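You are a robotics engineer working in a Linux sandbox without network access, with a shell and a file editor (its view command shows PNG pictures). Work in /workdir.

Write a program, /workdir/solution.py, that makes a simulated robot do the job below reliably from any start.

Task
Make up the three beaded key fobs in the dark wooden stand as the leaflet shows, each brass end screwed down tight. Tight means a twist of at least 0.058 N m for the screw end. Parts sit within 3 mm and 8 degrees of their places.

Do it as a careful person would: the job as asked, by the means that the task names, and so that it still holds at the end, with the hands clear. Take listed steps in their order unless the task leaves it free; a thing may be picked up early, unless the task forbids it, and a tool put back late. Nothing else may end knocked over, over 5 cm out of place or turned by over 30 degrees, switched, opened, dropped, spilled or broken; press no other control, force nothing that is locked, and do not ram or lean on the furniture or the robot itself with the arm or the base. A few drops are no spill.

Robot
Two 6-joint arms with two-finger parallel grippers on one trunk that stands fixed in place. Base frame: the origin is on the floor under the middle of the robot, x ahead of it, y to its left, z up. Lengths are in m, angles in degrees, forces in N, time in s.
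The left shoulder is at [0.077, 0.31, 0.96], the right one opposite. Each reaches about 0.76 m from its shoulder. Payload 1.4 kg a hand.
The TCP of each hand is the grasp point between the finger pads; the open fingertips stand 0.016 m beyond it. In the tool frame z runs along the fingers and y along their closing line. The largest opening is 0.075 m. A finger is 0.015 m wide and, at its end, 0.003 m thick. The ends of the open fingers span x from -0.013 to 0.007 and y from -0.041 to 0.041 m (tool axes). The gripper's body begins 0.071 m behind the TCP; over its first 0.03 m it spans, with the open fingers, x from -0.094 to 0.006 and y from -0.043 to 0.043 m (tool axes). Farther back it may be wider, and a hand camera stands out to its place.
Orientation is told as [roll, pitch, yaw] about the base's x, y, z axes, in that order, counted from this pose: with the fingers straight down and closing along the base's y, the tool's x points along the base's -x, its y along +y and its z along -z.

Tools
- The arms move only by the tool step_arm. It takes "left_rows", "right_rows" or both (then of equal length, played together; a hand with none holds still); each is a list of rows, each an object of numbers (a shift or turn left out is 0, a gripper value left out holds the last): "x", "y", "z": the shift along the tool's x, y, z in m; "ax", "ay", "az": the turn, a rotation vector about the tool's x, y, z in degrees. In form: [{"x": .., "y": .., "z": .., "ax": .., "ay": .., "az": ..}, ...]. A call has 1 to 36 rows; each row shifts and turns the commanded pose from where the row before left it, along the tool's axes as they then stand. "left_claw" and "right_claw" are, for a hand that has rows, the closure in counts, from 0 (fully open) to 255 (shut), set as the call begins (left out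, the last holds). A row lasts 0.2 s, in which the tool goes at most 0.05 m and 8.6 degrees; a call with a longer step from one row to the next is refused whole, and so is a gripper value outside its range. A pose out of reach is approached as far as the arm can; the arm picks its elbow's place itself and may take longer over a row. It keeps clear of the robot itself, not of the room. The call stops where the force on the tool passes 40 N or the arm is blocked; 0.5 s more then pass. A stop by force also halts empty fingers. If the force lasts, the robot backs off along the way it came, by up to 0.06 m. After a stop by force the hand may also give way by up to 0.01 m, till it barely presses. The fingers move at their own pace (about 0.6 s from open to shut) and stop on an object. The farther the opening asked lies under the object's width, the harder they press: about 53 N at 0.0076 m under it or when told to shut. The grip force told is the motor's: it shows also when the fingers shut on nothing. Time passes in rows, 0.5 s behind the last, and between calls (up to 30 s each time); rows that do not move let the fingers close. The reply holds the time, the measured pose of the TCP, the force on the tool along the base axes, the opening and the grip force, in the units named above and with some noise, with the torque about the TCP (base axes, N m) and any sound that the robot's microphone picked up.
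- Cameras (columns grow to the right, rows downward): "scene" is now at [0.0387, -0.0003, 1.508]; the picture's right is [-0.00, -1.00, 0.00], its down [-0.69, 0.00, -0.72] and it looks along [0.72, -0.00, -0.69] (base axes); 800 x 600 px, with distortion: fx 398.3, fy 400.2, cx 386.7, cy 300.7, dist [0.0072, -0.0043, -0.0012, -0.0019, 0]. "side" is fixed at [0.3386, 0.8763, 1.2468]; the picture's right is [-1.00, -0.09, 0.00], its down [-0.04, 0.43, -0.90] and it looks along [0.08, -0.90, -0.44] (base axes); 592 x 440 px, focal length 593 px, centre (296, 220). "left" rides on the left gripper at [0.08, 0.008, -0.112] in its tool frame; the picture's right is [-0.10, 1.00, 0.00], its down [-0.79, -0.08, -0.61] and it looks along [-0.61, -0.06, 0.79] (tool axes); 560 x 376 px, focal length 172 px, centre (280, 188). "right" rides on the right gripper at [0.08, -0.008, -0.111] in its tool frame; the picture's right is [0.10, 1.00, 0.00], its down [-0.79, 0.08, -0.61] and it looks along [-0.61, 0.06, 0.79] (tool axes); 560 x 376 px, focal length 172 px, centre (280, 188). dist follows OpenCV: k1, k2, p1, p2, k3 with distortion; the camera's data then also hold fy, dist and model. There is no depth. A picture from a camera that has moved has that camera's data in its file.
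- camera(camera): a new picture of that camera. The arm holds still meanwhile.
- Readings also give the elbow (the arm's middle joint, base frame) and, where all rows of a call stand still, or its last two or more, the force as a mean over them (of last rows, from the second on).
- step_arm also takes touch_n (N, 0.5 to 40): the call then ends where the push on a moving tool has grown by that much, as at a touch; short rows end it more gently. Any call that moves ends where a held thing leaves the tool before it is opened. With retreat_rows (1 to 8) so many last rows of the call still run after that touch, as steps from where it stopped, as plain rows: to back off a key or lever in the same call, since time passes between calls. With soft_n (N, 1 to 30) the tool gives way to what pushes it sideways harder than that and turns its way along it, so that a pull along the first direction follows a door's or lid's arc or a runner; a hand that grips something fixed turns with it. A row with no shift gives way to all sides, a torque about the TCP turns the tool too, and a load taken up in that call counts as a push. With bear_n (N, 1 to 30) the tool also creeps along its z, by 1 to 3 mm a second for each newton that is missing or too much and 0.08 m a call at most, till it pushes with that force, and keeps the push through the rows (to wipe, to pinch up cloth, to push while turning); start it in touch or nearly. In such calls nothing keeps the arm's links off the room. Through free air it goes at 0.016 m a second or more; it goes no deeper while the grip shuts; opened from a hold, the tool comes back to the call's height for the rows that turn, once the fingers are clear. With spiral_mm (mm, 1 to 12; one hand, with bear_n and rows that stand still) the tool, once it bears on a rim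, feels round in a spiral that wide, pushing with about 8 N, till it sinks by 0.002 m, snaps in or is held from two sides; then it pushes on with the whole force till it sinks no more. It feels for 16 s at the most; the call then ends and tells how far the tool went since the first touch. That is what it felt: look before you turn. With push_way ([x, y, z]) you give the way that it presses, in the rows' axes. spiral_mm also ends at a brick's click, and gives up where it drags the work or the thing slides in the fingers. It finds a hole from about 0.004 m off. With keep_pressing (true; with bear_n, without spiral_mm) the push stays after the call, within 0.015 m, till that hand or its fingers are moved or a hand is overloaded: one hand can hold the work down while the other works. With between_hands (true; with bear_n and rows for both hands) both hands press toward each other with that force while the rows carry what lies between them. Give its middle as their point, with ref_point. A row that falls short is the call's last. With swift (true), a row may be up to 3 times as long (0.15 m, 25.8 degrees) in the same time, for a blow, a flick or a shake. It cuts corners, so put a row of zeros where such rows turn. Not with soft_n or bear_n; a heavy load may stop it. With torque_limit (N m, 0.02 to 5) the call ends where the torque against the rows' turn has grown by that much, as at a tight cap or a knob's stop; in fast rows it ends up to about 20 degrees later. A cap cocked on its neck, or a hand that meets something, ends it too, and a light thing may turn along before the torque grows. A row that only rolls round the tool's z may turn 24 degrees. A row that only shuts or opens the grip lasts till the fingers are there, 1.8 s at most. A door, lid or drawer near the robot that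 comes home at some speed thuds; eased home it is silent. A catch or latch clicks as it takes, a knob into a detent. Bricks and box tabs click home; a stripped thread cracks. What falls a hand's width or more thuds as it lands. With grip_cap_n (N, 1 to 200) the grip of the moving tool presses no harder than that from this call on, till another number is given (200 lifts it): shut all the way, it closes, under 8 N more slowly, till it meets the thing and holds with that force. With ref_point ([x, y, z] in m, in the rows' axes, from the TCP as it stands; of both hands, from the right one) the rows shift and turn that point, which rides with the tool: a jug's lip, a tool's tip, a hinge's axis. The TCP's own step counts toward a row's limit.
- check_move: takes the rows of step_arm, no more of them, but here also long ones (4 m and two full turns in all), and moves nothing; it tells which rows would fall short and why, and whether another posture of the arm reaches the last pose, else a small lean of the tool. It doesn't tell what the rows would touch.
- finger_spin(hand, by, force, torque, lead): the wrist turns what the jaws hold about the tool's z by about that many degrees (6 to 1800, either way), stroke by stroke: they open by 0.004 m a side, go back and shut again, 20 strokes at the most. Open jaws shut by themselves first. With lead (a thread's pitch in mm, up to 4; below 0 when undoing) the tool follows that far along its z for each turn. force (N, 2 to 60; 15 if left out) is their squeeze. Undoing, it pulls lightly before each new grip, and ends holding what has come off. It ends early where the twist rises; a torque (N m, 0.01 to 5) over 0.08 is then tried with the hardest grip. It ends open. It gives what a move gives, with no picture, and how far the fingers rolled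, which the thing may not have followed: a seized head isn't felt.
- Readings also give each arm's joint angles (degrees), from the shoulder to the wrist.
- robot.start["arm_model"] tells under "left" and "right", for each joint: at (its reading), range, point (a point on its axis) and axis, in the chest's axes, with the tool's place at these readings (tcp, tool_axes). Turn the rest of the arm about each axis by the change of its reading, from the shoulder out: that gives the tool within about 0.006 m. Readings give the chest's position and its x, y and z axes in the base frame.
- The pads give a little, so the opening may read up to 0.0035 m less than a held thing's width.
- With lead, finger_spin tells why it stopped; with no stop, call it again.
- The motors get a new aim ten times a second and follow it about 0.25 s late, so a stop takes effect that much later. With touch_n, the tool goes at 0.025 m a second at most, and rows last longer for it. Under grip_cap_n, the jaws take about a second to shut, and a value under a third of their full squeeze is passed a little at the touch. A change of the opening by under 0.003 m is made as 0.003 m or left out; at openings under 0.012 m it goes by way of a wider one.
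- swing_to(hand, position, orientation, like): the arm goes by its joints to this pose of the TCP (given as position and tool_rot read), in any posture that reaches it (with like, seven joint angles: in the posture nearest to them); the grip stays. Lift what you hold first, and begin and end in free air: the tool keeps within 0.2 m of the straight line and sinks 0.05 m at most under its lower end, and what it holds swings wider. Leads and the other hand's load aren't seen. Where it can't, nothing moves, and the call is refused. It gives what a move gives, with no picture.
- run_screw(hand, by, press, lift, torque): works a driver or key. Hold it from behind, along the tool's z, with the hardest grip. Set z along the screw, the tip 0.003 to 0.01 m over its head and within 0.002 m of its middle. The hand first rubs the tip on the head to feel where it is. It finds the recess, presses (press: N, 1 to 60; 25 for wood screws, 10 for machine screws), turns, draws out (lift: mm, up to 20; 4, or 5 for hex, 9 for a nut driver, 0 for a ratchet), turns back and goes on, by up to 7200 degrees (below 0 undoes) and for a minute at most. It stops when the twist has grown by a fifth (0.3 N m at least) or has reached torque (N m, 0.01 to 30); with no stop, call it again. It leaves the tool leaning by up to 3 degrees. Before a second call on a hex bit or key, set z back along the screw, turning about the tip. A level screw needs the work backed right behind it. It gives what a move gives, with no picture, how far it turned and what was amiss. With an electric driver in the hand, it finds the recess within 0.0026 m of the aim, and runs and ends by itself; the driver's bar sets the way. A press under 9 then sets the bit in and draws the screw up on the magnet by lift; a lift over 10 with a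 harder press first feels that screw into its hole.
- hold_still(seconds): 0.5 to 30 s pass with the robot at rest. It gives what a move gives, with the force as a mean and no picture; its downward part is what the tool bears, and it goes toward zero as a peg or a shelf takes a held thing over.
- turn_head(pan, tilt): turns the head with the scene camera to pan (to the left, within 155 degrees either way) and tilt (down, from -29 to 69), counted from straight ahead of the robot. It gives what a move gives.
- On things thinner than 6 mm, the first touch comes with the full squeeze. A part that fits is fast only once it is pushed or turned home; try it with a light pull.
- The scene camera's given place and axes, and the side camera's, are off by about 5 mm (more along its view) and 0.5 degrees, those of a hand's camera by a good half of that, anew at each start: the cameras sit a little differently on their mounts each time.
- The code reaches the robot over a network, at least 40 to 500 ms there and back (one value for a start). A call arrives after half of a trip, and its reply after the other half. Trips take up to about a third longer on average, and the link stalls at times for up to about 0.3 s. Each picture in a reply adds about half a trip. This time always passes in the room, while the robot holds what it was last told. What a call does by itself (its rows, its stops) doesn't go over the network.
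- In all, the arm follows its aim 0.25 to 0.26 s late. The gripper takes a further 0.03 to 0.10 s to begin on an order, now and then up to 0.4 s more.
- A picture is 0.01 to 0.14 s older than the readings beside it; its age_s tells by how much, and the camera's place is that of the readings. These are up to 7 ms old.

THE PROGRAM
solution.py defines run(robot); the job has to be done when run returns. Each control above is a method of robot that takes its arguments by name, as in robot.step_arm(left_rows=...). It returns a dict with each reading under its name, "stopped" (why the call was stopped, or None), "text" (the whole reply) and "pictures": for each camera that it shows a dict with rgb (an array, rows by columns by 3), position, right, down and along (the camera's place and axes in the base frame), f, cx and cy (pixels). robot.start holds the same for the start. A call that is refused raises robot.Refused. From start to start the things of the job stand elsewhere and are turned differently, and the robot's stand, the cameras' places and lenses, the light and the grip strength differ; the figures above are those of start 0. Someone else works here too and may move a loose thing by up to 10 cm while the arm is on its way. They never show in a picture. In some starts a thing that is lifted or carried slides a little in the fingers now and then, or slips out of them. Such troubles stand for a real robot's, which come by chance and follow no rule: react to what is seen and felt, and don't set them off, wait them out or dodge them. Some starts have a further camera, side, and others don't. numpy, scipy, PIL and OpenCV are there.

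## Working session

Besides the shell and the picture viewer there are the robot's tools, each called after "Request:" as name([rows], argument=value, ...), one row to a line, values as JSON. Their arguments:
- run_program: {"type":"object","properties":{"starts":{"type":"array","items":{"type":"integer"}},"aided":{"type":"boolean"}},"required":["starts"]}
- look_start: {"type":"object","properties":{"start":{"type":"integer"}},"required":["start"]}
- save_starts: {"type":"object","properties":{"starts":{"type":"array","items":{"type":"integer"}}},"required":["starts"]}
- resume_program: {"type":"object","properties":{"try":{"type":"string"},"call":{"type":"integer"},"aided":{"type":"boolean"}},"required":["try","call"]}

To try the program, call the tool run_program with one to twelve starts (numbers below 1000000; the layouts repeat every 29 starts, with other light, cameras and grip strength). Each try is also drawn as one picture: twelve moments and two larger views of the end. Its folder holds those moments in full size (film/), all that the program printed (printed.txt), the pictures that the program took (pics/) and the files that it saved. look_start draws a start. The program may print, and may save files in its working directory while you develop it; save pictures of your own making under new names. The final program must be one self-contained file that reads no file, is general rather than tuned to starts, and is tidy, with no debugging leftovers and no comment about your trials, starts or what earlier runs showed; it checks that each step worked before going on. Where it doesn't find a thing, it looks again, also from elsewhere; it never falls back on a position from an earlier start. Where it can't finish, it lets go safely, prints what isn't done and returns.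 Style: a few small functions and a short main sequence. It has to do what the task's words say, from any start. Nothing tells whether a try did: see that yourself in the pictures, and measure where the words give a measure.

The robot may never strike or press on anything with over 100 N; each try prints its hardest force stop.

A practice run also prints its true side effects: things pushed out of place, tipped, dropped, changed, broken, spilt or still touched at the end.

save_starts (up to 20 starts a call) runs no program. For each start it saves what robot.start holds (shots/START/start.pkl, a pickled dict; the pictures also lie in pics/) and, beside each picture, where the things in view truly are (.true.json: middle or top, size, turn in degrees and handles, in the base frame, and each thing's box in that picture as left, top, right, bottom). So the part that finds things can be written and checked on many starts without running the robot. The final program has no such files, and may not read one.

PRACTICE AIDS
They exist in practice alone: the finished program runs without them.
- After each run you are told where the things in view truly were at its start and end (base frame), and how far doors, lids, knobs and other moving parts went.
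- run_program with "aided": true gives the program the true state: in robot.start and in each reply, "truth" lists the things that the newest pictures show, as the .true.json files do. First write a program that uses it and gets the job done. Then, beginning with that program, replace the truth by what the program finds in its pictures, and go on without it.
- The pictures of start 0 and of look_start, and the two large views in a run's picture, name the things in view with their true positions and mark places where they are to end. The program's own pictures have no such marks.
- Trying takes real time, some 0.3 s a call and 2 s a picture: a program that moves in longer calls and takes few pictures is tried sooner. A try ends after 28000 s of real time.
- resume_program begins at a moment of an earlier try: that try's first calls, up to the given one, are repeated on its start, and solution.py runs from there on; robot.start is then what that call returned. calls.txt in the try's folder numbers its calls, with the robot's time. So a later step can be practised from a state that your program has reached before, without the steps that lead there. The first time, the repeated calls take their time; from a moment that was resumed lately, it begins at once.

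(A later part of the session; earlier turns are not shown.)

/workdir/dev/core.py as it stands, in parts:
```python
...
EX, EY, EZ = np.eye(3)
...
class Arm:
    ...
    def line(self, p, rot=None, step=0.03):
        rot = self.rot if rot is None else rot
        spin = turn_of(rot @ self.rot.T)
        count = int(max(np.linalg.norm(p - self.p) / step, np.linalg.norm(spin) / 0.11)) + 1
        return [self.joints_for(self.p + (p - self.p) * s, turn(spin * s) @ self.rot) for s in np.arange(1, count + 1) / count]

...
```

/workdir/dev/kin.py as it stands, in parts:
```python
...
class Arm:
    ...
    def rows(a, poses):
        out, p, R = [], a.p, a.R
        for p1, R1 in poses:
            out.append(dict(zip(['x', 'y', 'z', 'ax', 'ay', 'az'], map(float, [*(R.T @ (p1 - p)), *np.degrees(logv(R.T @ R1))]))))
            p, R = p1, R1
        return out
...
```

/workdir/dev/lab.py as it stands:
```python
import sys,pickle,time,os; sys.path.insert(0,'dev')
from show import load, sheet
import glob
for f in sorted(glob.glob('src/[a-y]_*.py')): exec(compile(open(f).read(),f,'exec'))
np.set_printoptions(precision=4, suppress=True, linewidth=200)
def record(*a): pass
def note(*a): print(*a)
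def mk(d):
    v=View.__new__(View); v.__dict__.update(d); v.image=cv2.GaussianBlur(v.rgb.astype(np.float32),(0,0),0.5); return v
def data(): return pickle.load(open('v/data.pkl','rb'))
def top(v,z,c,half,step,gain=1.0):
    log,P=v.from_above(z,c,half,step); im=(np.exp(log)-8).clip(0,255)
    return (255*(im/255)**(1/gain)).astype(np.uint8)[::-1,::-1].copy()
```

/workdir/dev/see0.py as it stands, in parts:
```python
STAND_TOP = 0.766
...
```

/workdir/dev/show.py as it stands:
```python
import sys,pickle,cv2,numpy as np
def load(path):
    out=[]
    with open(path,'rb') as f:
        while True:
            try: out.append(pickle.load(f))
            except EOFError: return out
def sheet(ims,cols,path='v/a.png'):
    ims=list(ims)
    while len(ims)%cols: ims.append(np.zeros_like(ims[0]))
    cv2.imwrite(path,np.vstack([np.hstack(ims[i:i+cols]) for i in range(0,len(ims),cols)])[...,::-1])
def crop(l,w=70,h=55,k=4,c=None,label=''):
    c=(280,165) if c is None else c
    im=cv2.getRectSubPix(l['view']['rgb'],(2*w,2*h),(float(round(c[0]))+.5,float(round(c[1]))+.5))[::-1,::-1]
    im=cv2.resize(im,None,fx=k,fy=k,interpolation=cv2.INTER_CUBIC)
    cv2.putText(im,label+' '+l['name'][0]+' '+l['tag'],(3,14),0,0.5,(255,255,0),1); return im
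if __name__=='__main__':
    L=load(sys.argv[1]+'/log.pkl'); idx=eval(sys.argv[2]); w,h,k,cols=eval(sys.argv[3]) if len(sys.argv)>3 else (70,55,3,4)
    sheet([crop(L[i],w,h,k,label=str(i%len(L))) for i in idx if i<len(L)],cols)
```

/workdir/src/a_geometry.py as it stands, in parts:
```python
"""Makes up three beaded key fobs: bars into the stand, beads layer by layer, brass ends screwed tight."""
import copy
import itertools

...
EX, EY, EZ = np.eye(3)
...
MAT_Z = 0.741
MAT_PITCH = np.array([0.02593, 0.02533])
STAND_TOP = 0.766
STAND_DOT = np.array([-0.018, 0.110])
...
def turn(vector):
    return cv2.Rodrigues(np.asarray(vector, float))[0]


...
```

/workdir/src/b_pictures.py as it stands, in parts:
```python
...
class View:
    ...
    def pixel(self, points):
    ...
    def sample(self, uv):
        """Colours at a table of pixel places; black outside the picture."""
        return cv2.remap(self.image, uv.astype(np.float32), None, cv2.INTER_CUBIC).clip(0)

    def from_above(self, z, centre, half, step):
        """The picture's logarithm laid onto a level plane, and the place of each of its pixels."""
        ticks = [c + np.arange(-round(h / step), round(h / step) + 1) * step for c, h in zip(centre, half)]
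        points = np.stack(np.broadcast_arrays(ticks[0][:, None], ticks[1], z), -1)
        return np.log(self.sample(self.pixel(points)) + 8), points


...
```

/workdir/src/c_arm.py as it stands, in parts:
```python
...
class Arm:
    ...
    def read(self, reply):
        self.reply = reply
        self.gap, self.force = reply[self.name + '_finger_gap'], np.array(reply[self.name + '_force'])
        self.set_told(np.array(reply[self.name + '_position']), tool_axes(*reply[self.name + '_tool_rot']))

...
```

```bash
cd /workdir; for r in 008 009 010 011 012; do python3 - <<E
import sys; sys.path.insert(0,'dev')
from show import *
try:
    L=load('runs/${r}_start0/log.pkl'); print('$r',[(i,l['name'][0],l['tag']) for i,l in enumerate(L) if l['tag']!='cal'][:40])
except Exception as e: print(e)
E
done; cat dev/e4.py dev/e7.py
```

```text
008 [(16, 'l', 'above'), (17, 'r', 'obs'), (18, 'l', 'at bar'), (19, 'r', 'obs'), (20, 'l', 'closed'), (21, 'r', 'obs'), (22, 'l', 'lifted'), (23, 'r', 'obs'), (24, 'l', 'over'), (25, 'l', 'over'), (26, 'r', 'obs')]
009 [(0, 'l', 'over'), (1, 'l', 'down'), (2, 'l', 'over'), (3, 'l', 'down'), (4, 'l', 'over'), (5, 'l', 'down'), (6, 'l', 'over'), (7, 'l', 'down'), (8, 'l', 'over'), (9, 'l', 'down'), (10, 'l', 'over'), (11, 'l', 'down'), (12, 'l', 'over'), (13, 'l', 'down'), (14, 'l', 'over'), (15, 'l', 'down')]
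[Errno 2] No such file or directory: 'runs/010_start0/log.pkl'
011 [(0, 'l', 'over'), (1, 'l', 'down'), (2, 'l', 'over'), (3, 'l', 'down'), (4, 'l', 'over'), (5, 'l', 'down'), (6, 'l', 'over'), (7, 'l', 'down'), (8, 'l', 'over'), (9, 'l', 'down'), (10, 'l', 'over'), (11, 'l', 'down'), (12, 'l', 'over'), (13, 'l', 'down')]
012 [(0, 'l', 'down'), (1, 'r', 'obs'), (2, 'l', 'push'), (3, 'l', 'push'), (4, 'l', 'push'), (5, 'l', 'push'), (6, 'l', 'push'), (7, 'l', 'push'), (8, 'l', 'push'), (9, 'l', 'push'), (10, 'l', 'push'), (11, 'l', 'push'), (12, 'r', 'obs')]
def run(robot):
    L, R = Arm(robot, 'left'), Arm(robot, 'right')
    rng = np.random.default_rng(0)
    for a in (L, R): a.go([0.22, 0.3 * a.s, 0.95], aim(0, 0), joint=True, quiet=True)
    L.go([0.6, 0.15, 0.9], aim(-15, 40), joint=True, still=3); R.go([0.52, -0.1, 0.92], aim(20, 25), joint=True, still=3)
    qc = {a: a.q.copy() for a in (L, R)}; q0 = {a: a.q.copy() for a in (L, R)}; out = []
    for i in range(70):
        arg = {}
        for a in (L, R):
            p, Rt = fk(a.s, qc[a])
            qc[a] = qc[a] + np.radians(rng.normal(0, 0.5, 6) * (rng.random(6) < 0.8)) - 0.2 * (qc[a] - q0[a])
            p1, R1 = fk(a.s, qc[a])
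            arg[a.side + '_rows'] = [dict(zip(['x', 'y', 'z', 'ax', 'ay', 'az'], map(float, [*(Rt.T @ (p1 - p)), *np.degrees(logv(Rt.T @ R1))])))] + [{'x': 0.0}] * (i % 2) * 2
        r = robot.step_arm(**arg); r2 = robot.hold_still(seconds=0.6)
        out.append((qc[L].copy(), qc[R].copy(), r, r2))
    pickle.dump(out, open('steps.pkl', 'wb'))
def run(robot):
    L, R = Arm(robot, 'left'), Arm(robot, 'right')
    rot = aim(-20, 40); top = np.array([0.6, 0.1, 0.93]); Z = turn(EZ * np.radians(-20))
    park(R); L.swing(top, rot)
    def raw(d, n=1, still=0, **kw):
        before = L.told[0]
        r = robot.step_arm(left_rows=[dict(zip('xyz', (rot.T @ np.array(d) / n).tolist()))] * n + [{'x': 0.0}] * still, **kw); L.read(r)
        return ((L.told[0] - before - d) @ Z * 1000).round(1).tolist()
    def series(name, count, *a, **kw):
        L.move(top + [0, 0, 0.01], rot); L.move(top, rot, still=3); out = np.array([raw(*a, **kw) for _ in range(count)])
        note(name, 'step std', out.std(0).round(2)); note(np.cumsum(out, 0).round(1).T)
    series('still', 14, [0, 0, 0], still=1)
    series('still long', 10, [0, 0, 0], still=10)
    series('1mm', 14, [0, 0, -0.001], still=1)
    series('3mm', 14, [0, 0, -0.003], still=1)
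    series('3mm 6 rows', 14, [0, 0, -0.003], n=6, still=1)
    series('3mm touch', 14, [0, 0, -0.003], still=1, touch_n=40)
```

```bash
cd /workdir; cat > v/a.py <<'E'
exec(open('dev/lab.py').read())
L=load('runs/008_start0/log.pkl'); ims=[]
for i in (16,20,22,24,25):
    l=L[i]; im=l['view']['rgb'][60:215,230:330][::-1,::-1]; ims.append(cv2.resize(im,None,fx=3,fy=3,interpolation=cv2.INTER_CUBIC))
r1=np.hstack(ims); ims=[]
for i in (22,24,25):
    v=mk(L[i]['view']); p,rot=v.tool; T=[t for t in L[i]['truth'] if t['name']=='bead bar']; print(p,[t['centre'] for t in T])
    tip=p+rot@FINGERTIP
    a,b=np.meshgrid(np.arange(0.0165,-0.0165,-0.00011),np.arange(-0.04,-0.085,-0.00011))
    P=tip+a[...,None]*rot[:,1]+b[...,None]*EZ; im=v.sample(v.pixel(P)).clip(0,255).astype(np.uint8)
    for k in range(0,409,45): im[k,:8]=(255,0,0)
    for k in range(14,300,45): im[:8,k]=(255,0,0)
    ims.append(im)
r2=np.hstack(ims); r2=np.pad(r2,((0,0),(0,r1.shape[1]-r2.shape[1]),(0,0)))
sheet([np.vstack([r1,r2])],1)
E
export OMP_NUM_THREADS=1; python3 v/a.py
```

```text
[0.47   0.0612 0.8402] [[0.469, 0.061, 0.819], [0.475, 0.01, 0.789], [0.48, -0.039, 0.789]]
[0.6015 0.0837 0.8459] [[0.601, 0.083, 0.825], [0.475, 0.01, 0.789], [0.48, -0.039, 0.789]]
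[0.601  0.0844 0.8417] [[0.601, 0.084, 0.821], [0.475, 0.01, 0.789], [0.48, -0.039, 0.789]]
```

View /workdir/v/a.png

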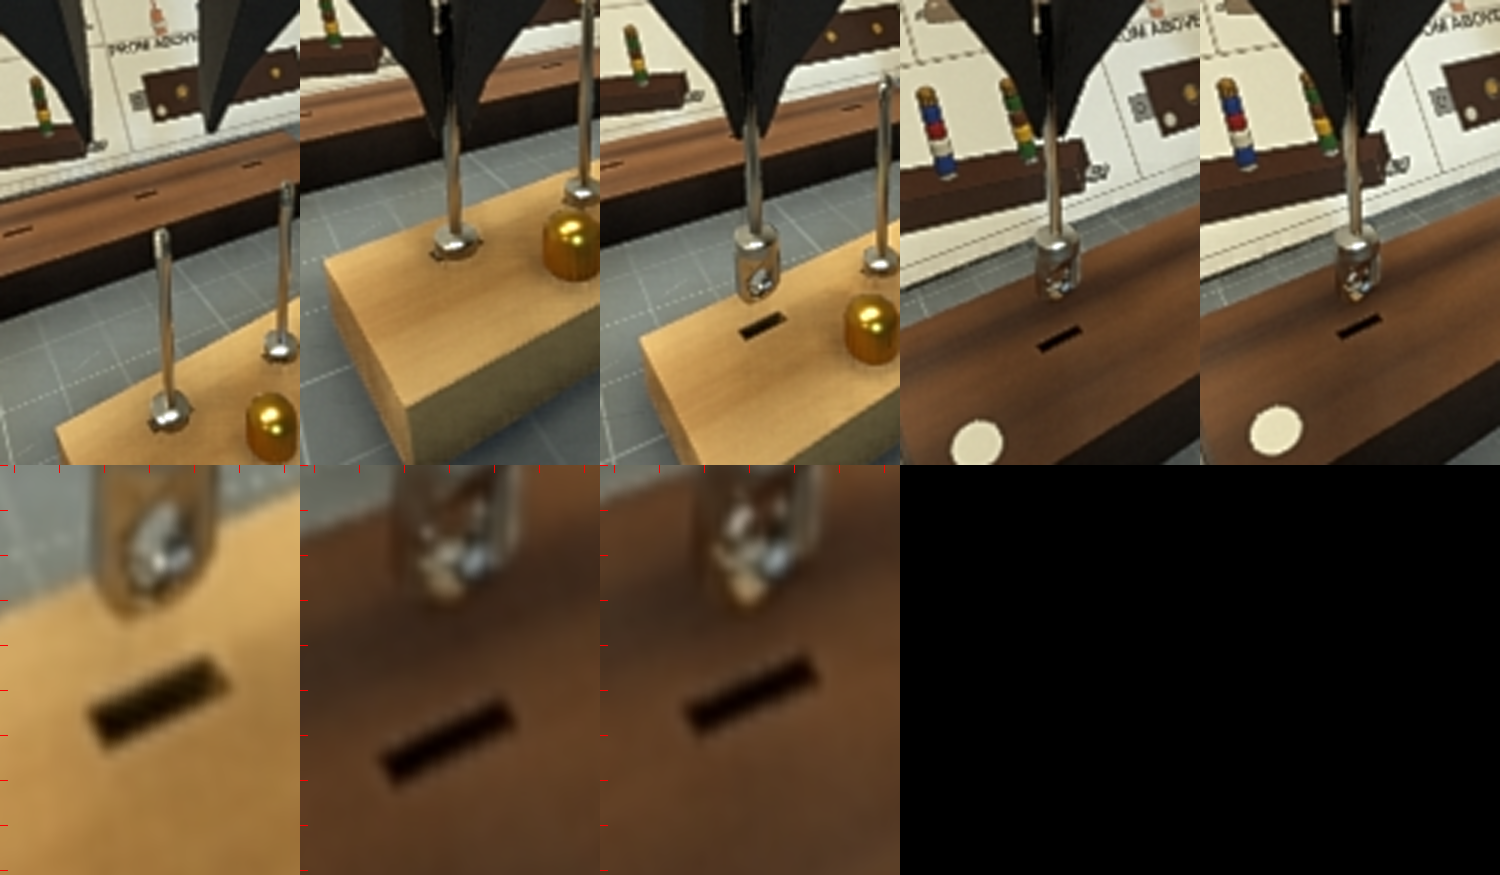

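```bash
cd /workdir; cat > src/c_parts.py <<'E'
# ---------------------------------------------------------------- parts

def lathe(radius, low, high, bottom=0.0, top=0.0):
    """Points on an upright round body whose rims are rounded off."""
    rim, ring = np.linspace(0, np.pi / 2, 5), np.linspace(0, 2 * np.pi, 32, endpoint=False)
    r = np.r_[radius - bottom + bottom * np.sin(rim), radius - top + top * np.cos(rim)][:, None]
    z = np.r_[low + bottom - bottom * np.cos(rim), high - top + top * np.sin(rim)][:, None]
    return np.stack(np.broadcast_arrays(r * np.cos(ring), r * np.sin(ring), z), -1).reshape(-1, 3)


def slot_outline(yaw):
    return [np.array([[x, y, 0] for x in (-0.0017, 0.0017) for y in (-0.0075, 0.0075)]) @ turn(EZ * np.radians(yaw)).T]


# A shape: its convex pieces, its height, the gap that the fingers read on it, and how high the fingertips take it.
Shape = collections.namedtuple('Shape', 'name pieces height gap hold')
BARREL = Shape('barrel', [lathe(.0081, 0, .0155, .0032, .0032), lathe(.0027, .0152, .0152)], .015, .0156, .0035)
DISC = Shape('disc', [lathe(.0102, 0, .0105, .003, .003), lathe(.0027, .0102, .0102)], .010, .0196, .0025)
END = Shape('end', [lathe(.0078, 0, .0155, .0018, .0053)], .0155, .0152, .003)
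BAR = Shape('bar', [lathe(.0065, .018, .022, .001, .003), lathe(.002, .024, .088)], .090, .003, .055)

# Logarithms of red and of blue over green, and of brightness, all against the mat.
COLOURS = {'black': (0.09, -0.08, -0.4), 'white': (0.06, -0.06, 0.5), 'red': (0.8, -0.13, -0.35),
           'orange': (0.8, -0.42, -0.3), 'brown': (0.36, -0.34, -0.4), 'yellow': (0.22, -0.95, 0.0),
           'green': (-0.22, -0.52, -0.45), 'blue': (-0.19, 0.48, -0.45), 'purple': (0.33, 0.42, -0.3),
           'brass': (0.35, -0.97, -0.35)}
Blob = collections.namedtuple('Blob', 'xy colour ground strength')


def outline(view, points):
    """Pixels about evenly spread round a convex piece, and the outward normals there."""
    uv = view.pixel(points)
    hull = uv[cv2.convexHull(uv.astype(np.float32), returnPoints=False)[:, 0]]
    hull = np.r_[hull, hull[:1]]
    along = np.r_[0, np.cumsum(np.linalg.norm(np.diff(hull, axis=0), axis=1))]
    stops = np.linspace(0, along[-1], int(np.clip(along[-1], 8, 60)), endpoint=False)
    edge = np.c_[np.interp(stops, along, hull[:, 0]), np.interp(stops, along, hull[:, 1])]
    way = np.roll(edge, -1, 0) - np.roll(edge, 1, 0)
    return edge, way[:, ::-1] * [1, -1] / (np.linalg.norm(way, axis=1)[:, None] + 1e-9)


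def contrast(view, pieces, foot, offsets, probe=0.8):
    """How sharply a shape's outline shows in a picture, for each offset from its foot."""
    scores = []
    for piece in pieces:
        middle, (edge, normal) = foot + piece.mean(0), outline(view, foot + piece)
        uv = edge + (view.pixel(middle + offsets) - view.pixel(middle))[:, None]
        outer, inner = (view.sample(uv + way * probe * normal) + 25 for way in (1, -1))
        scores.append(np.sqrt(np.linalg.norm(np.log(outer / inner), axis=2).clip(0, 0.8)))
    return np.hstack(scores).mean(1)


def locate(views, pieces, guess, reach, axes=(EX, EY)):
    """The foot near a guess, along two axes, at which the outline fits the pictures best, and how well."""
    foot = np.array(guess, float)
    for half, step, probe in ((reach, 0.001, 1.2), (0.002, 0.0004, 0.8), (0.0004, 0.0001, 0.8)):
        ticks = np.arange(-round(half / step), round(half / step) + 1) * step
        offsets = np.stack(np.meshgrid(ticks, ticks), -1).reshape(-1, 2) @ np.array(axes)
        scores = np.mean([contrast(view, pieces, foot, offsets, probe) for view in views], 0)
        foot += offsets[scores.argmax()]
    return foot, scores.max()


def tint(log):
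    return np.stack([log[..., 0] - log[..., 1], log[..., 2] - log[..., 1], log.mean(-1)], -1)


def mat_tint(view, stand):
    """The tint of the mat, which is the bluest large thing in view."""
    tints = tint(view.from_above(MAT_Z, stand, MAT_HALF, 0.005)[0]).reshape(-1, 3)
    tints = tints[tints[:, 2] > 3.9]
    warm = tints[:, 0] - tints[:, 1]
    return np.median(tints[warm <= np.percentile(warm, 40)], 0)


def ring_mean(image, inner, outer):
    x, y = np.mgrid[-14:15, -14:15] * SURVEY_STEP
    kernel = (np.abs(np.hypot(x / 1.15, y) - (inner + outer) / 2) <= (outer - inner) / 2).astype(np.float32)
    return cv2.filter2D(image, -1, kernel / kernel.sum())


def find_blobs(view, stand):
    """Bead-sized spots that stand out from an even ground."""
    log, points = view.from_above(0.751, stand - (0.03, 0), (0.21, MAT_HALF[1]), SURVEY_STEP)
    tints = (tint(log) - mat_tint(view, stand)).astype(np.float32)
    ground, square = ring_mean(tints, 0.013, 0.017), (tints ** 2).sum(2)
    level = (ground ** 2).sum(2)
    rough = np.sqrt((ring_mean(square, 0.013, 0.017) - level).clip(0))
    apart = np.sqrt((ring_mean(square, 0, 0.009) - 2 * (ring_mean(tints, 0, 0.009) * ground).sum(2) + level).clip(0))
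    strength, colour = cv2.GaussianBlur(apart / (rough + 0.04), (0, 0), 1), ring_mean(tints, 0.0025, 0.0065)
    peaks = (strength == ndi.maximum_filter(strength, 13)) & (strength > 1.5)
    return [Blob(*values) for values in zip(points[peaks][:, :2], colour[peaks], ground[peaks], strength[peaks])]


def find_holder(view, stand):
    """The middle and the yaw of the light wooden holder, or None."""
    log, points = view.from_above(HOLDER_TOP, stand, MAT_HALF, SURVEY_STEP)
    tints = tint(log) - mat_tint(view, stand)
    wood = ((tints[..., 0] - tints[..., 1] > 0.38) & (tints[..., 2] > 0.05)).astype(np.uint8)
    round_brush = [cv2.getStructuringElement(cv2.MORPH_ELLIPSE, (size, size)) for size in (11, 19)]
    wood = cv2.morphologyEx(wood, cv2.MORPH_CLOSE, round_brush[0], borderType=cv2.BORDER_CONSTANT, borderValue=0)
    labels, count = ndi.label(cv2.morphologyEx(wood, cv2.MORPH_OPEN, round_brush[1], borderValue=0))
    for label in range(1, count + 1):
        middle, size, angle = cv2.minAreaRect(points[labels == label][:, :2].astype(np.float32) * 1000)
        print('rect', np.round(size), angle) # DEBUG
        if np.abs(np.sort(size) - HOLDER_SIZE * 1000).max() < 14:
            return np.array(middle) / 1000, (angle + 90 * (size[0] > size[1]) + 90) % 180 - 90
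    return None


E
git mv 2>/dev/null; mv src/c_arm.py src/d_arm.py
python3 - <<'E'
import re
p='/workdir/src/a_geometry.py'; s=open(p).read()
s=s.replace('import copy\n','import collections\nimport copy\n').replace("STAND_TOP = 0.766","MAT_HALF = np.array([0.24, 0.40])\nSURVEY_STEP = 0.0015\nHOLDER_TOP = 0.762\nHOLDER_SIZE = np.array([0.058, 0.168])\nSTAND_TOP = 0.766")
open(p,'w').write(s)
E
cat > v/a.py <<'E'
exec(open('dev/lab.py').read())
D=data(); rows={}
np.set_printoptions(precision=2)
for s in D:
    v=mk(D[s]['scene']); stand=D[s]['stand']; T=D[s]['truth']; t0=time.time()
    B=find_blobs(v,stand); h=find_holder(v,stand); t0=time.time()-t0
    bars=np.array([t['centre'] for t in T if t['name']=='bead bar']); other=[]
    offs=[]
    for b in B:
        d=[np.hypot(*(b.xy-t['centre'][:2])) for t in T]; t=T[np.argmin(d)]
        if min(d)<0.018 and t['name']!='bead bar': offs.append(b.xy-t['centre'][:2])
    off=np.median(offs,0)
    for b in B:
        d=[np.hypot(*(b.xy-off-t['centre'][:2])) for t in T]; t=T[np.argmin(d)]
        if min(d)<0.009 and t['name']!='bead bar':
            sc=[locate([v],sh.pieces[:1],np.r_[b.xy,0.7445],0.003)[1] for sh in (BARREL,DISC)]
            rows.setdefault(t['name'],[]).append(np.r_[b.colour,b.strength,(b.xy-off-t['centre'][:2])*1000,sc[0]/sc[1]])
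        elif b.ground[0]<0.14: other.append('(%.2f %.2f|%.1f|%.1f %.1f %.1f)'%(*(b.xy-stand),b.strength,*b.colour))
    yaw=[t['yaw'] for t in T if t['name']=='bead bar'][0]+90; Z=turn(EZ*np.radians(h[1]))[:2,:2]
    print(s,'%.2fs'%t0,'yaw %.1f'%h[1],yaw,((bars[:,:2]+off-h[0])@Z*1000).round().ravel(),len(other),*other[:5])
for n,r in rows.items():
    r=np.array(r); print('%-20s'%n,len(r),r.mean(0),r.std(0),r[:,3].min().round(1),r[:,6].min().round(2),r[:,6].max().round(2))
E
export OMP_NUM_THREADS=1; python3 v/a.py
```

```text
rect [ 57. 169.] 1.5481576919555664
2 0.14s yaw 1.5 1.0 [  9.  53.   8.   3.   9. -47.] 11 (-0.24 -0.27|1.6|0.0 -0.0 -0.7) (-0.22 -0.31|1.5|-0.0 0.0 -0.1) (-0.21 -0.29|2.1|0.0 -0.0 -1.0) (-0.16 -0.40|2.2|0.1 0.0 -1.2) (-0.15 -0.32|2.1|0.0 0.0 -1.3)
rect [173.  61.] 86.633544921875
3 0.12s yaw -3.4 -3.0 [  9.  47.   9.  -3.  10. -53.] 12 (-0.23 0.36|1.6|0.0 -0.0 -1.1) (-0.22 0.40|1.8|0.1 -0.1 0.1) (-0.21 -0.40|1.7|0.0 -0.0 -1.1) (-0.20 0.38|1.6|0.1 -0.1 -1.2) (-0.18 -0.40|1.9|0.1 -0.0 -0.7)
rect [ 60. 173.] 1.569354772567749
4 0.11s yaw 1.6 1.0 [  8.  48.   9.  -2.   9. -52.] 6 (-0.21 -0.35|1.9|0.1 -0.0 -1.1) (-0.15 -0.37|2.3|0.0 0.0 -1.4) (-0.13 0.29|5.6|0.1 -0.8 0.3) (0.02 0.22|7.7|0.3 0.5 -0.2) (0.18 0.18|1.9|0.1 -0.4 -0.4)
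rect [172.  59.] 85.2363510131836
5 0.11s yaw -4.8 -5.0 [ 11.  48.  10.  -2.  10. -52.] 9 (-0.24 0.38|1.6|0.1 -0.1 -1.5) (-0.16 0.40|1.7|0.0 -0.0 0.1) (-0.16 -0.40|1.8|0.1 0.0 -1.1) (-0.10 0.27|5.1|0.2 -0.8 0.3) (-0.10 0.40|2.4|0.1 -0.1 -1.0)
rect [ 57. 173.] 3.814074993133545
6 0.10s yaw 3.8 3.0 [ 11.  47.   9.  -3.   9. -53.] 10 (-0.20 -0.36|1.7|0.1 -0.0 -1.0) (-0.20 0.22|1.5|0.1 -0.1 -0.4) (-0.17 0.29|4.6|0.0 -0.6 0.3) (-0.15 -0.39|2.1|0.0 0.0 -1.4) (-0.08 0.32|7.1|0.1 -0.1 -0.3)
rect [ 58. 172.] 0.0
7 0.12s yaw 0.0 -1.0 [ 11.  52.  10.   2.   9. -48.] 17 (-0.24 -0.40|1.7|0.0 -0.0 -1.2) (-0.17 0.24|4.9|0.1 -0.7 0.4) (-0.17 -0.27|1.6|0.1 -0.1 0.4) (-0.13 -0.40|1.9|-0.1 0.1 -1.4) (-0.13 -0.25|1.7|0.1 -0.1 -0.6)
rect [171.  58.] 87.51044464111328
8 0.12s yaw -2.5 -3.0 [  6.  49.   5.  -1.   5. -51.] 18 (-0.20 0.06|1.7|0.2 -0.4 -0.7) (-0.17 0.24|4.3|0.2 -0.6 0.4) (-0.14 0.40|1.6|0.0 -0.0 -0.8) (-0.09 -0.35|1.6|0.0 -0.0 -0.9) (-0.03 0.11|1.8|0.2 -0.1 -1.3)
rect [ 58. 170.] 2.7927024364471436
9 0.11s yaw 2.8 3.0 [ 12.  48.  11.  -2.  11. -51.] 12 (-0.24 -0.26|1.7|0.1 -0.0 -1.1) (-0.21 -0.37|1.8|0.0 0.0 -1.2) (-0.20 -0.40|2.1|0.0 0.0 -1.4) (-0.17 -0.30|1.9|0.1 -0.0 -0.9) (-0.14 0.29|5.5|0.2 -0.7 0.3)
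rect [169.  57.] 75.11373901367188
10 0.10s yaw -14.9 -15.0 [ 11.  48.  10.  -2.   9. -51.] 16 (-0.21 0.40|1.5|0.2 -0.2 0.3) (-0.21 0.25|1.6|0.1 -0.1 -0.3) (-0.18 -0.04|1.6|0.1 -0.2 -0.6) (-0.17 0.28|6.3|0.2 -0.7 0.3) (-0.16 -0.32|1.5|0.0 -0.0 -0.7)
rect [171.  59.] 65.224853515625
12 0.11s yaw -24.8 -25.0 [  9.  51.   8.   1.   8. -49.] 20 (-0.17 0.28|6.2|0.2 -0.7 0.2) (-0.15 -0.37|1.8|0.0 -0.0 -1.1) (-0.14 -0.40|1.6|0.0 0.0 -1.3) (-0.08 -0.30|2.4|0.1 -0.0 -0.5) (-0.04 -0.32|2.2|0.0 0.0 -1.3)
orange barrel bead   12 [ 0.86 -0.43 -0.31  8.34 -0.21 -0.23  1.12] [0.06 0.03 0.09 0.93 1.68 2.13 0.03] 6.3 1.08 1.17
green barrel bead    17 [-0.23 -0.52 -0.42  8.55 -0.03  0.47  1.08] [0.05 0.06 0.13 1.22 1.38 3.11 0.03] 5.7 1.02 1.13
white disc bead      6 [ 0.05 -0.04  0.52  2.63 -1.17  0.71  1.06] [0.01 0.02 0.06 0.37 1.28 2.54 0.02] 2.3 1.04 1.1
blue barrel bead     16 [-0.19  0.48 -0.38  8.17  0.16 -0.75  1.09] [0.06 0.06 0.07 0.66 1.72 2.51 0.03] 7.0 1.04 1.16
red barrel bead      10 [ 0.8  -0.11 -0.29  9.28  0.85  1.93  1.1 ] [0.09 0.02 0.05 1.47 1.1  3.1  0.03] 7.0 1.06 1.14
black disc bead      19 [ 0.08 -0.07 -0.29  7.8  -0.42  1.08  0.96] [0.01 0.01 0.09 1.07 0.92 2.95 0.01] 5.9 0.93 0.98
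white barrel bead    10 [ 0.07 -0.07  0.35  2.95 -0.65  0.13  1.13] [0.02 0.03 0.08 0.55 1.45 2.27 0.06] 2.2 1.04 1.26
yellow barrel bead   8 [ 0.23 -1.   -0.08  6.95  0.31 -1.47  1.09] [0.03 0.06 0.08 0.39 1.71 3.64 0.02] 6.3 1.06 1.12
brown barrel bead    9 [ 0.37 -0.33 -0.35  8.94  1.33  1.53  1.07] [0.03 0.04 0.07 1.69 1.47 2.66 0.03] 6.8 1.03 1.12
```

```bash
cd /workdir; sed -i "/print('rect'/d" src/c_parts.py; cat > v/a.py <<'E'
exec(open('dev/lab.py').read())
D=data(); rows={}
np.set_printoptions(precision=2)
for s in D:
    V=[mk(v) for v in D[s]['views']]; stand=D[s]['stand']; T=D[s]['truth']; line=[]; offs=[]; sl=''
    for k,v in enumerate(V):
        if v.tag=='cal' or (k+1<len(V) and V[k+1].tag==v.tag and V[k+1].tool[0][2]<v.tool[0][2]-0.01)==False: continue
        vs=[v,V[k+1]]; xy=vs[1].tool[0][:2]
        if v.tag=='slot':
            g=np.r_[stand+[0,0.075*(1 if v.name=='left' else -1)],STAND_TOP]; r=[locate([u],slot_outline(0),g,0.005) for u in vs]
            sl+=' slot'+''.join(' %s%.2f'%(((f-g)[:2]*1000).round(1),q) for f,q in r); continue
        t=min(T,key=lambda t:np.hypot(*(xy-t['centre'][:2]))); sh=BAR if t['name']=='bead bar' else DISC if 'disc' in t['name'] else BARREL
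        g=np.r_[t['centre'][:2],0.744]; t0=time.time()
        f,q=locate(vs[:1],sh.pieces,g,0.02); f1,q1=locate(vs[1:],sh.pieces,f,0.004); f2,q2=locate(vs,sh.pieces,f,0.004)
        qo=locate(vs,(DISC if sh is BARREL else BARREL).pieces,f,0.004)[1] if sh is not BAR else 0
        qn=max(locate(vs,sh.pieces,f+d,0.008)[1] for d in ([0.024,0,0],[0,0.024,0]))
        u=vs[0]; a=np.linspace(0,6.28,12); P=f2+np.c_[0.004*np.cos(a),0.004*np.sin(a),np.full(12,sh.height*0.3)]
        col=np.median(tint(np.log(u.sample(u.pixel(P)[None])[0]+8)),0)-mat_tint(u,stand)
        rows.setdefault(t['name'],[]).append(np.r_[col,q,q2,qo,qn,(f1-f)[:2]*1000]); offs.append((f2-g)[:2]*1000); line.append(sh.name[:3])
    offs=np.array(offs); print(s,offs.mean(0).round(1),' '.join('%s(%.1f %.1f)'%(n,*o) for n,o in zip(line,offs-offs.mean(0))),sl)
for n,r in rows.items():
    r=np.array(r); print('%-20s'%n,len(r),r.mean(0),r.std(0),'min q',r[:,4].min().round(2),'max other',(r[:,5]/r[:,4]).max().round(2),r[:,6].max().round(2))
E
export OMP_NUM_THREADS=1; time python3 v/a.py
```

```text
2 [-3.9 -4.7] bar(1.3 0.3) bar(-0.6 -0.8) bar(-0.8 -0.3) bar(-0.1 0.7) dis(-0.2 0.7) bar(0.5 -0.4)  slot [ 0.1 -1.4]0.89 [ 0.  -1.1]0.89 slot [ 0.2 -1.2]0.88 [ 0.4 -1.6]0.88
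3 [7.4 2.2] bar(-0.3 0.6) bar(-0.3 -0.3) bar(-0.9 -0.1) bar(-0.4 0.6) dis(-0.3 0.5) bar(2.4 -1.3)  slot [-0.8  0.7]0.89 [-0.7  0.7]0.88 slot [-0.9  0. ]0.89 [-0.4 -0.1]0.89
4 [-1.3  0.5] bar(-0.1 -0.5) bar(-0.3 -0.0) bar(-0.3 0.8) bar(0.3 -0.3) dis(-0.3 -0.0) bar(0.5 0.0)  slot [ 0.2 -0.6]0.89 [ 0.4 -0.5]0.89 slot [ 0.3 -1.2]0.89 [ 0.6 -1.4]0.89
5 [ 5.2 -0.6] bar(-0.2 -0.5) bar(0.6 -0.3) bar(-0.4 -0.1) dis(0.3 0.7) bar(-0.4 0.7) bar(-0.1 -0.7)  slot [ 0.  -0.8]0.89 [ 0.2 -0.7]0.89 slot [ 0.3 -0.7]0.89 [ 0.4 -0.7]0.89
6 [ 5.7 -2.9] bar(-0.2 0.3) bar(-0.7 0.4) bar(-0.5 0.2) dis(0.1 0.2) bar(-0.4 0.7) bar(1.6 -1.9)  slot [0.4 0. ]0.89 [0.4 0. ]0.89 slot [-0.1 -0.8]0.89 [ 0.5 -1.1]0.89
7 [8.9 3.2] bar(-0.7 -0.5) bar(-1.1 -0.7) bar(2.6 1.1) dis(0.0 0.2) bar(-0.7 0.5) bar(-0.1 -0.6)  slot [-0.8 -1.3]0.89 [-0.6 -1.2]0.89
8 [12.3  1.6] bar(-0.1 0.2) bar(0.1 -0.2) bar(-0.2 -0.2) dis(0.1 0.5) bar(-0.2 0.3) bar(0.4 -0.6)  slot [ 0.5 -0.2]0.89 [0.5 0. ]0.89 slot [ 0.4 -0.4]0.88 [ 0.5 -0.5]0.89
9 [-5.2 -0.2] bar(-0.7 0.2) bar(-0.5 -0.0) bar(2.2 0.3) bar(-0.3 0.2) dis(-0.8 0.5) bar(0.2 -1.2)  slot [ 0.3 -0.1]0.89 [0.6 0.1]0.89 slot [ 0.1 -0.6]0.89 [ 0.3 -0.8]0.89
10 [3.5 7.8] bar(0.2 0.2) bar(-0.5 0.0) bar(0.2 -0.3) bar(-0.1 0.2) dis(0.6 -0.1) bar(-0.4 -0.1)  slot [0.3 0.1]0.89 [ 0.7 -0.1]0.89 slot [ 0.1 -0.8]0.89 [ 0.4 -0.8]0.89
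12 [2.1 0.2] bar(-0.2 -0.2) bar(-0.5 0.4) bar(1.9 0.3) dis(-0.5 0.3) bar(-0.9 0.2) bar(0.2 -1.2)  slot [ 0.2 -1. ]0.89 [ 0.3 -0.8]0.89 slot [ 0.1 -1.2]0.88 [ 0.3 -1.2]0.89
blue barrel bead     4 [-0.2   0.56 -0.77  0.85  0.84  0.63  0.49  0.32 -0.13] [0.04 0.07 0.15 0.03 0.03 0.03 0.04 0.15 0.15] min q 0.8 max other 0.78 0.55
yellow barrel bead   7 [ 0.25 -1.27 -0.16  0.69  0.69  0.56  0.37  0.24  0.03] [0.04 0.07 0.18 0.01 0.01 0.   0.01 0.07 0.18] min q 0.67 max other 0.83 0.39
bead bar             20 [ 0.2  -0.29 -0.06  0.64  0.64  0.    0.44  0.74  0.13] [0.04 0.07 0.11 0.04 0.04 0.   0.07 1.32 1.06] min q 0.54 max other 0.0 0.55
red barrel bead      5 [ 0.93 -0.08 -0.74  0.87  0.87  0.64  0.4   0.34 -0.1 ] [0.1  0.03 0.14 0.02 0.02 0.02 0.04 0.1  0.09] min q 0.84 max other 0.75 0.47
black disc bead      10 [ 0.07 -0.05 -0.58  0.89  0.88  0.74  0.34  0.63 -0.12] [0.01 0.01 0.11 0.01 0.01 0.02 0.03 0.32 0.19] min q 0.87 max other 0.87 0.4
orange barrel bead   9 [ 1.03 -0.48 -0.64  0.83  0.82  0.62  0.41  0.3   0.07] [0.03 0.03 0.19 0.02 0.02 0.01 0.05 0.18 0.14] min q 0.8 max other 0.77 0.49
white barrel bead    5 [ 0.06 -0.07  0.27  0.56  0.53  0.43  0.39 -0.44 -0.38] [0.04 0.06 0.16 0.02 0.03 0.02 0.06 0.27 0.32] min q 0.49 max other 0.83 0.49
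real	0m3.178s
user	0m3.039s
sys	0m0.259s
```

```bash
cd /workdir; cat > v/a.py <<'E'
exec(open('dev/lab.py').read())
D=data(); S=[]
np.set_printoptions(precision=2)
for s in D:
    V=[mk(v) for v in D[s]['views']]; stand=D[s]['stand']; T=D[s]['truth']; offs=[]; bars=[]
    for k,v in enumerate(V):
        if v.tag in('cal','slot') or (k+1<len(V) and V[k+1].tag==v.tag and V[k+1].tool[0][2]<v.tool[0][2]-0.01)==False: continue
        vs=[v,V[k+1]]; xy=vs[1].tool[0][:2]
        t=min(T,key=lambda t:np.hypot(*(xy-t['centre'][:2]))); sh=BAR if t['name']=='bead bar' else DISC if 'disc' in t['name'] else BARREL
        g=np.r_[t['centre'][:2],0.7445]
        if sh is BAR: bars.append((vs,g))
        else: offs.append(locate(vs,sh.pieces,g,0.02)[0]-g)
    S+=[(vs,g+np.mean(offs,0)) for vs,g in bars]
Z=np.zeros((1,3))
def sc(p): return np.mean([contrast(v,[p],g,Z)[0] for vs,g in S for v in vs])
best=sorted([(sc(lathe(r,lo,hi,b,t)),r,lo,hi,b,t) for r in (.0055,.006,.0065,.007) for lo in (.017,.018,.019) for hi in (.021,.022,.023,.024) for b,t in ((0,.001),(.001,.002),(0,.003),(.002,.002))])[-4:]
print(np.array(best)*1000)
best2=sorted([(sc(lathe(r,.026,hi,0,t)),r,hi,t) for r in (.0016,.0018,.002,.0022) for hi in (.087,.088,.089,.09,.091) for t in (0,.0012)])[-3:]
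print(np.array(best2)*1000)
for pieces in ([lathe(*best[-1][1:])],[lathe(*best[-1][1:]),lathe(best2[-1][1],.026,best2[-1][2],0,best2[-1][3])]):
    E=[]
    for vs,g in S:
        f,q=locate(vs,pieces,g,0.015); r=vs[0].tool[1]; lat=r[:,1]; E.append([(f-g)@np.cross(lat,EZ)*1000,(f-g)@lat*1000,q])
    print(np.array(E).T.round(2))
ims=[]
for vs,g in S[:12]:
    v=vs[1]; c=v.pixel(g+[0,0,0.05]); im=cv2.resize(cv2.getRectSubPix(v.rgb,(24,76),tuple(np.round(c)+.5)),None,fx=5,fy=5,interpolation=cv2.INTER_CUBIC)
    for p in pieces:
        for e in outline(v,g+p)[0]: cv2.circle(im,tuple(np.round((e-np.round(c)-.5+[12,38])*5-.5).astype(int).tolist()),1,(255,0,0),-1)
    ims.append(im[::-1,::-1])
sheet(ims,12)
E
export OMP_NUM_THREADS=1; time python3 v/a.py
```

```text
[[580.4    5.5   17.    21.     1.     2.  ]
 [582.56   5.5   19.    21.     0.     3.  ]
 [585.22   5.5   18.    21.     0.     3.  ]
 [589.06   5.5   17.    21.     0.     3.  ]]
[[627.19   1.8   90.     1.2 ]
 [627.45   1.8   91.     1.2 ]
 [628.12   1.8   90.     0.  ]]
[[-0.38  2.27  2.75  1.02 -0.09 -0.27 -0.21  0.01  0.27  0.35  2.27  0.06  3.71 -0.73  2.87  2.05  3.    1.04  3.04  0.48]
 [ 1.51  2.01 -0.04  3.02  1.36 -0.13  0.23  2.56 -0.49 -1.62  2.48  2.4  -0.31  2.16 -1.67  2.08 -0.65  2.81 -1.    3.1 ]
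 [ 0.64  0.6   0.65  0.67  0.63  0.66  0.7   0.58  0.6   0.66  0.63  0.6   0.7   0.64  0.68  0.62  0.64  0.66  0.65  0.6 ]]
[[-0.55 -0.28 -0.33  0.45 -0.07 -0.53 -0.32 -0.05  0.03  0.2   0.56  0.36 -0.15  0.43  0.33 -0.87  0.17 -0.64  2.91  1.69]
 [-0.14  0.05 -0.14 -0.01  0.64  0.85 -0.16 -0.42  0.1  -0.1  -0.52  0.2  -0.38 -0.12 -1.12  0.19 -0.69 -0.34 -0.75  0.16]
 [ 0.65  0.58  0.65  0.67  0.63  0.68  0.75  0.62  0.57  0.67  0.68  0.61  0.69  0.64  0.66  0.59  0.67  0.64  0.67  0.53]]
real	0m3.641s
user	0m3.505s
sys	0m0.306s
```

View /workdir/v/a.png

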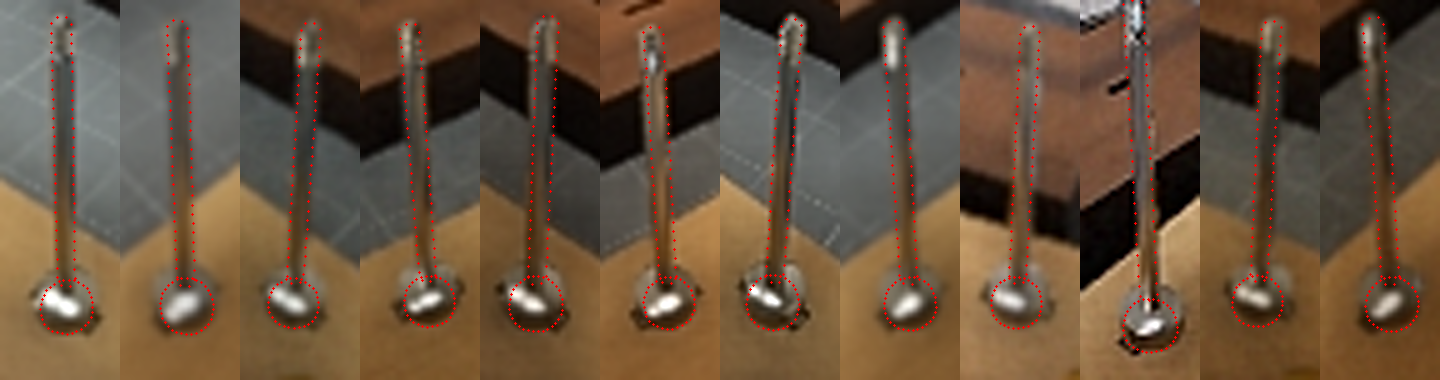

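```bash
cd /workdir; df -h . | tail -1; ls runs/017_start2/pics | head -12; du -sh runs/017_start2/pics; head -12 runs/017_start2/calls.txt | cut -c1-200; cat > v/a.py <<'E'
exec(open('dev/lab.py').read())
D=data(); ims=[]
for s in D:
    v=mk(D[s]['scene']); st=D[s]['stand']
    h,y=np.meshgrid(np.arange(0.26,-0.02,-0.002),np.arange(0.42,-0.42,-0.002),indexing='ij')
    P=np.stack([st[0]+0.068+0.27*h,st[1]+y,MAT_Z+h],-1); ims.append(v.sample(v.pixel(P)).clip(0,255).astype(np.uint8))
sheet(ims,3)
E
export OMP_NUM_THREADS=1; time python3 v/a.py
```

```text
/dev/vda        252G  2.5G   79G   4% /
000_left.json
000_left.png
000_right.json
000_right.png
000_scene.json
000_scene.png
000_side.json
000_side.png
005_scene.json
005_scene.png
007_right.json
007_right.png
11M	runs/017_start2/pics
1 2.5 s step_arm
2 4.9 s step_arm
3 6.2 s turn_head
4 6.4 s camera
5 9.8 s step_arm
6 10.0 s camera
7 12.2 s step_arm
8 12.4 s camera
9 15.5 s step_arm
10 15.7 s camera
11 18.1 s step_arm
12 18.3 s camera
real	0m0.556s
user	0m0.294s
sys	0m0.207s
```

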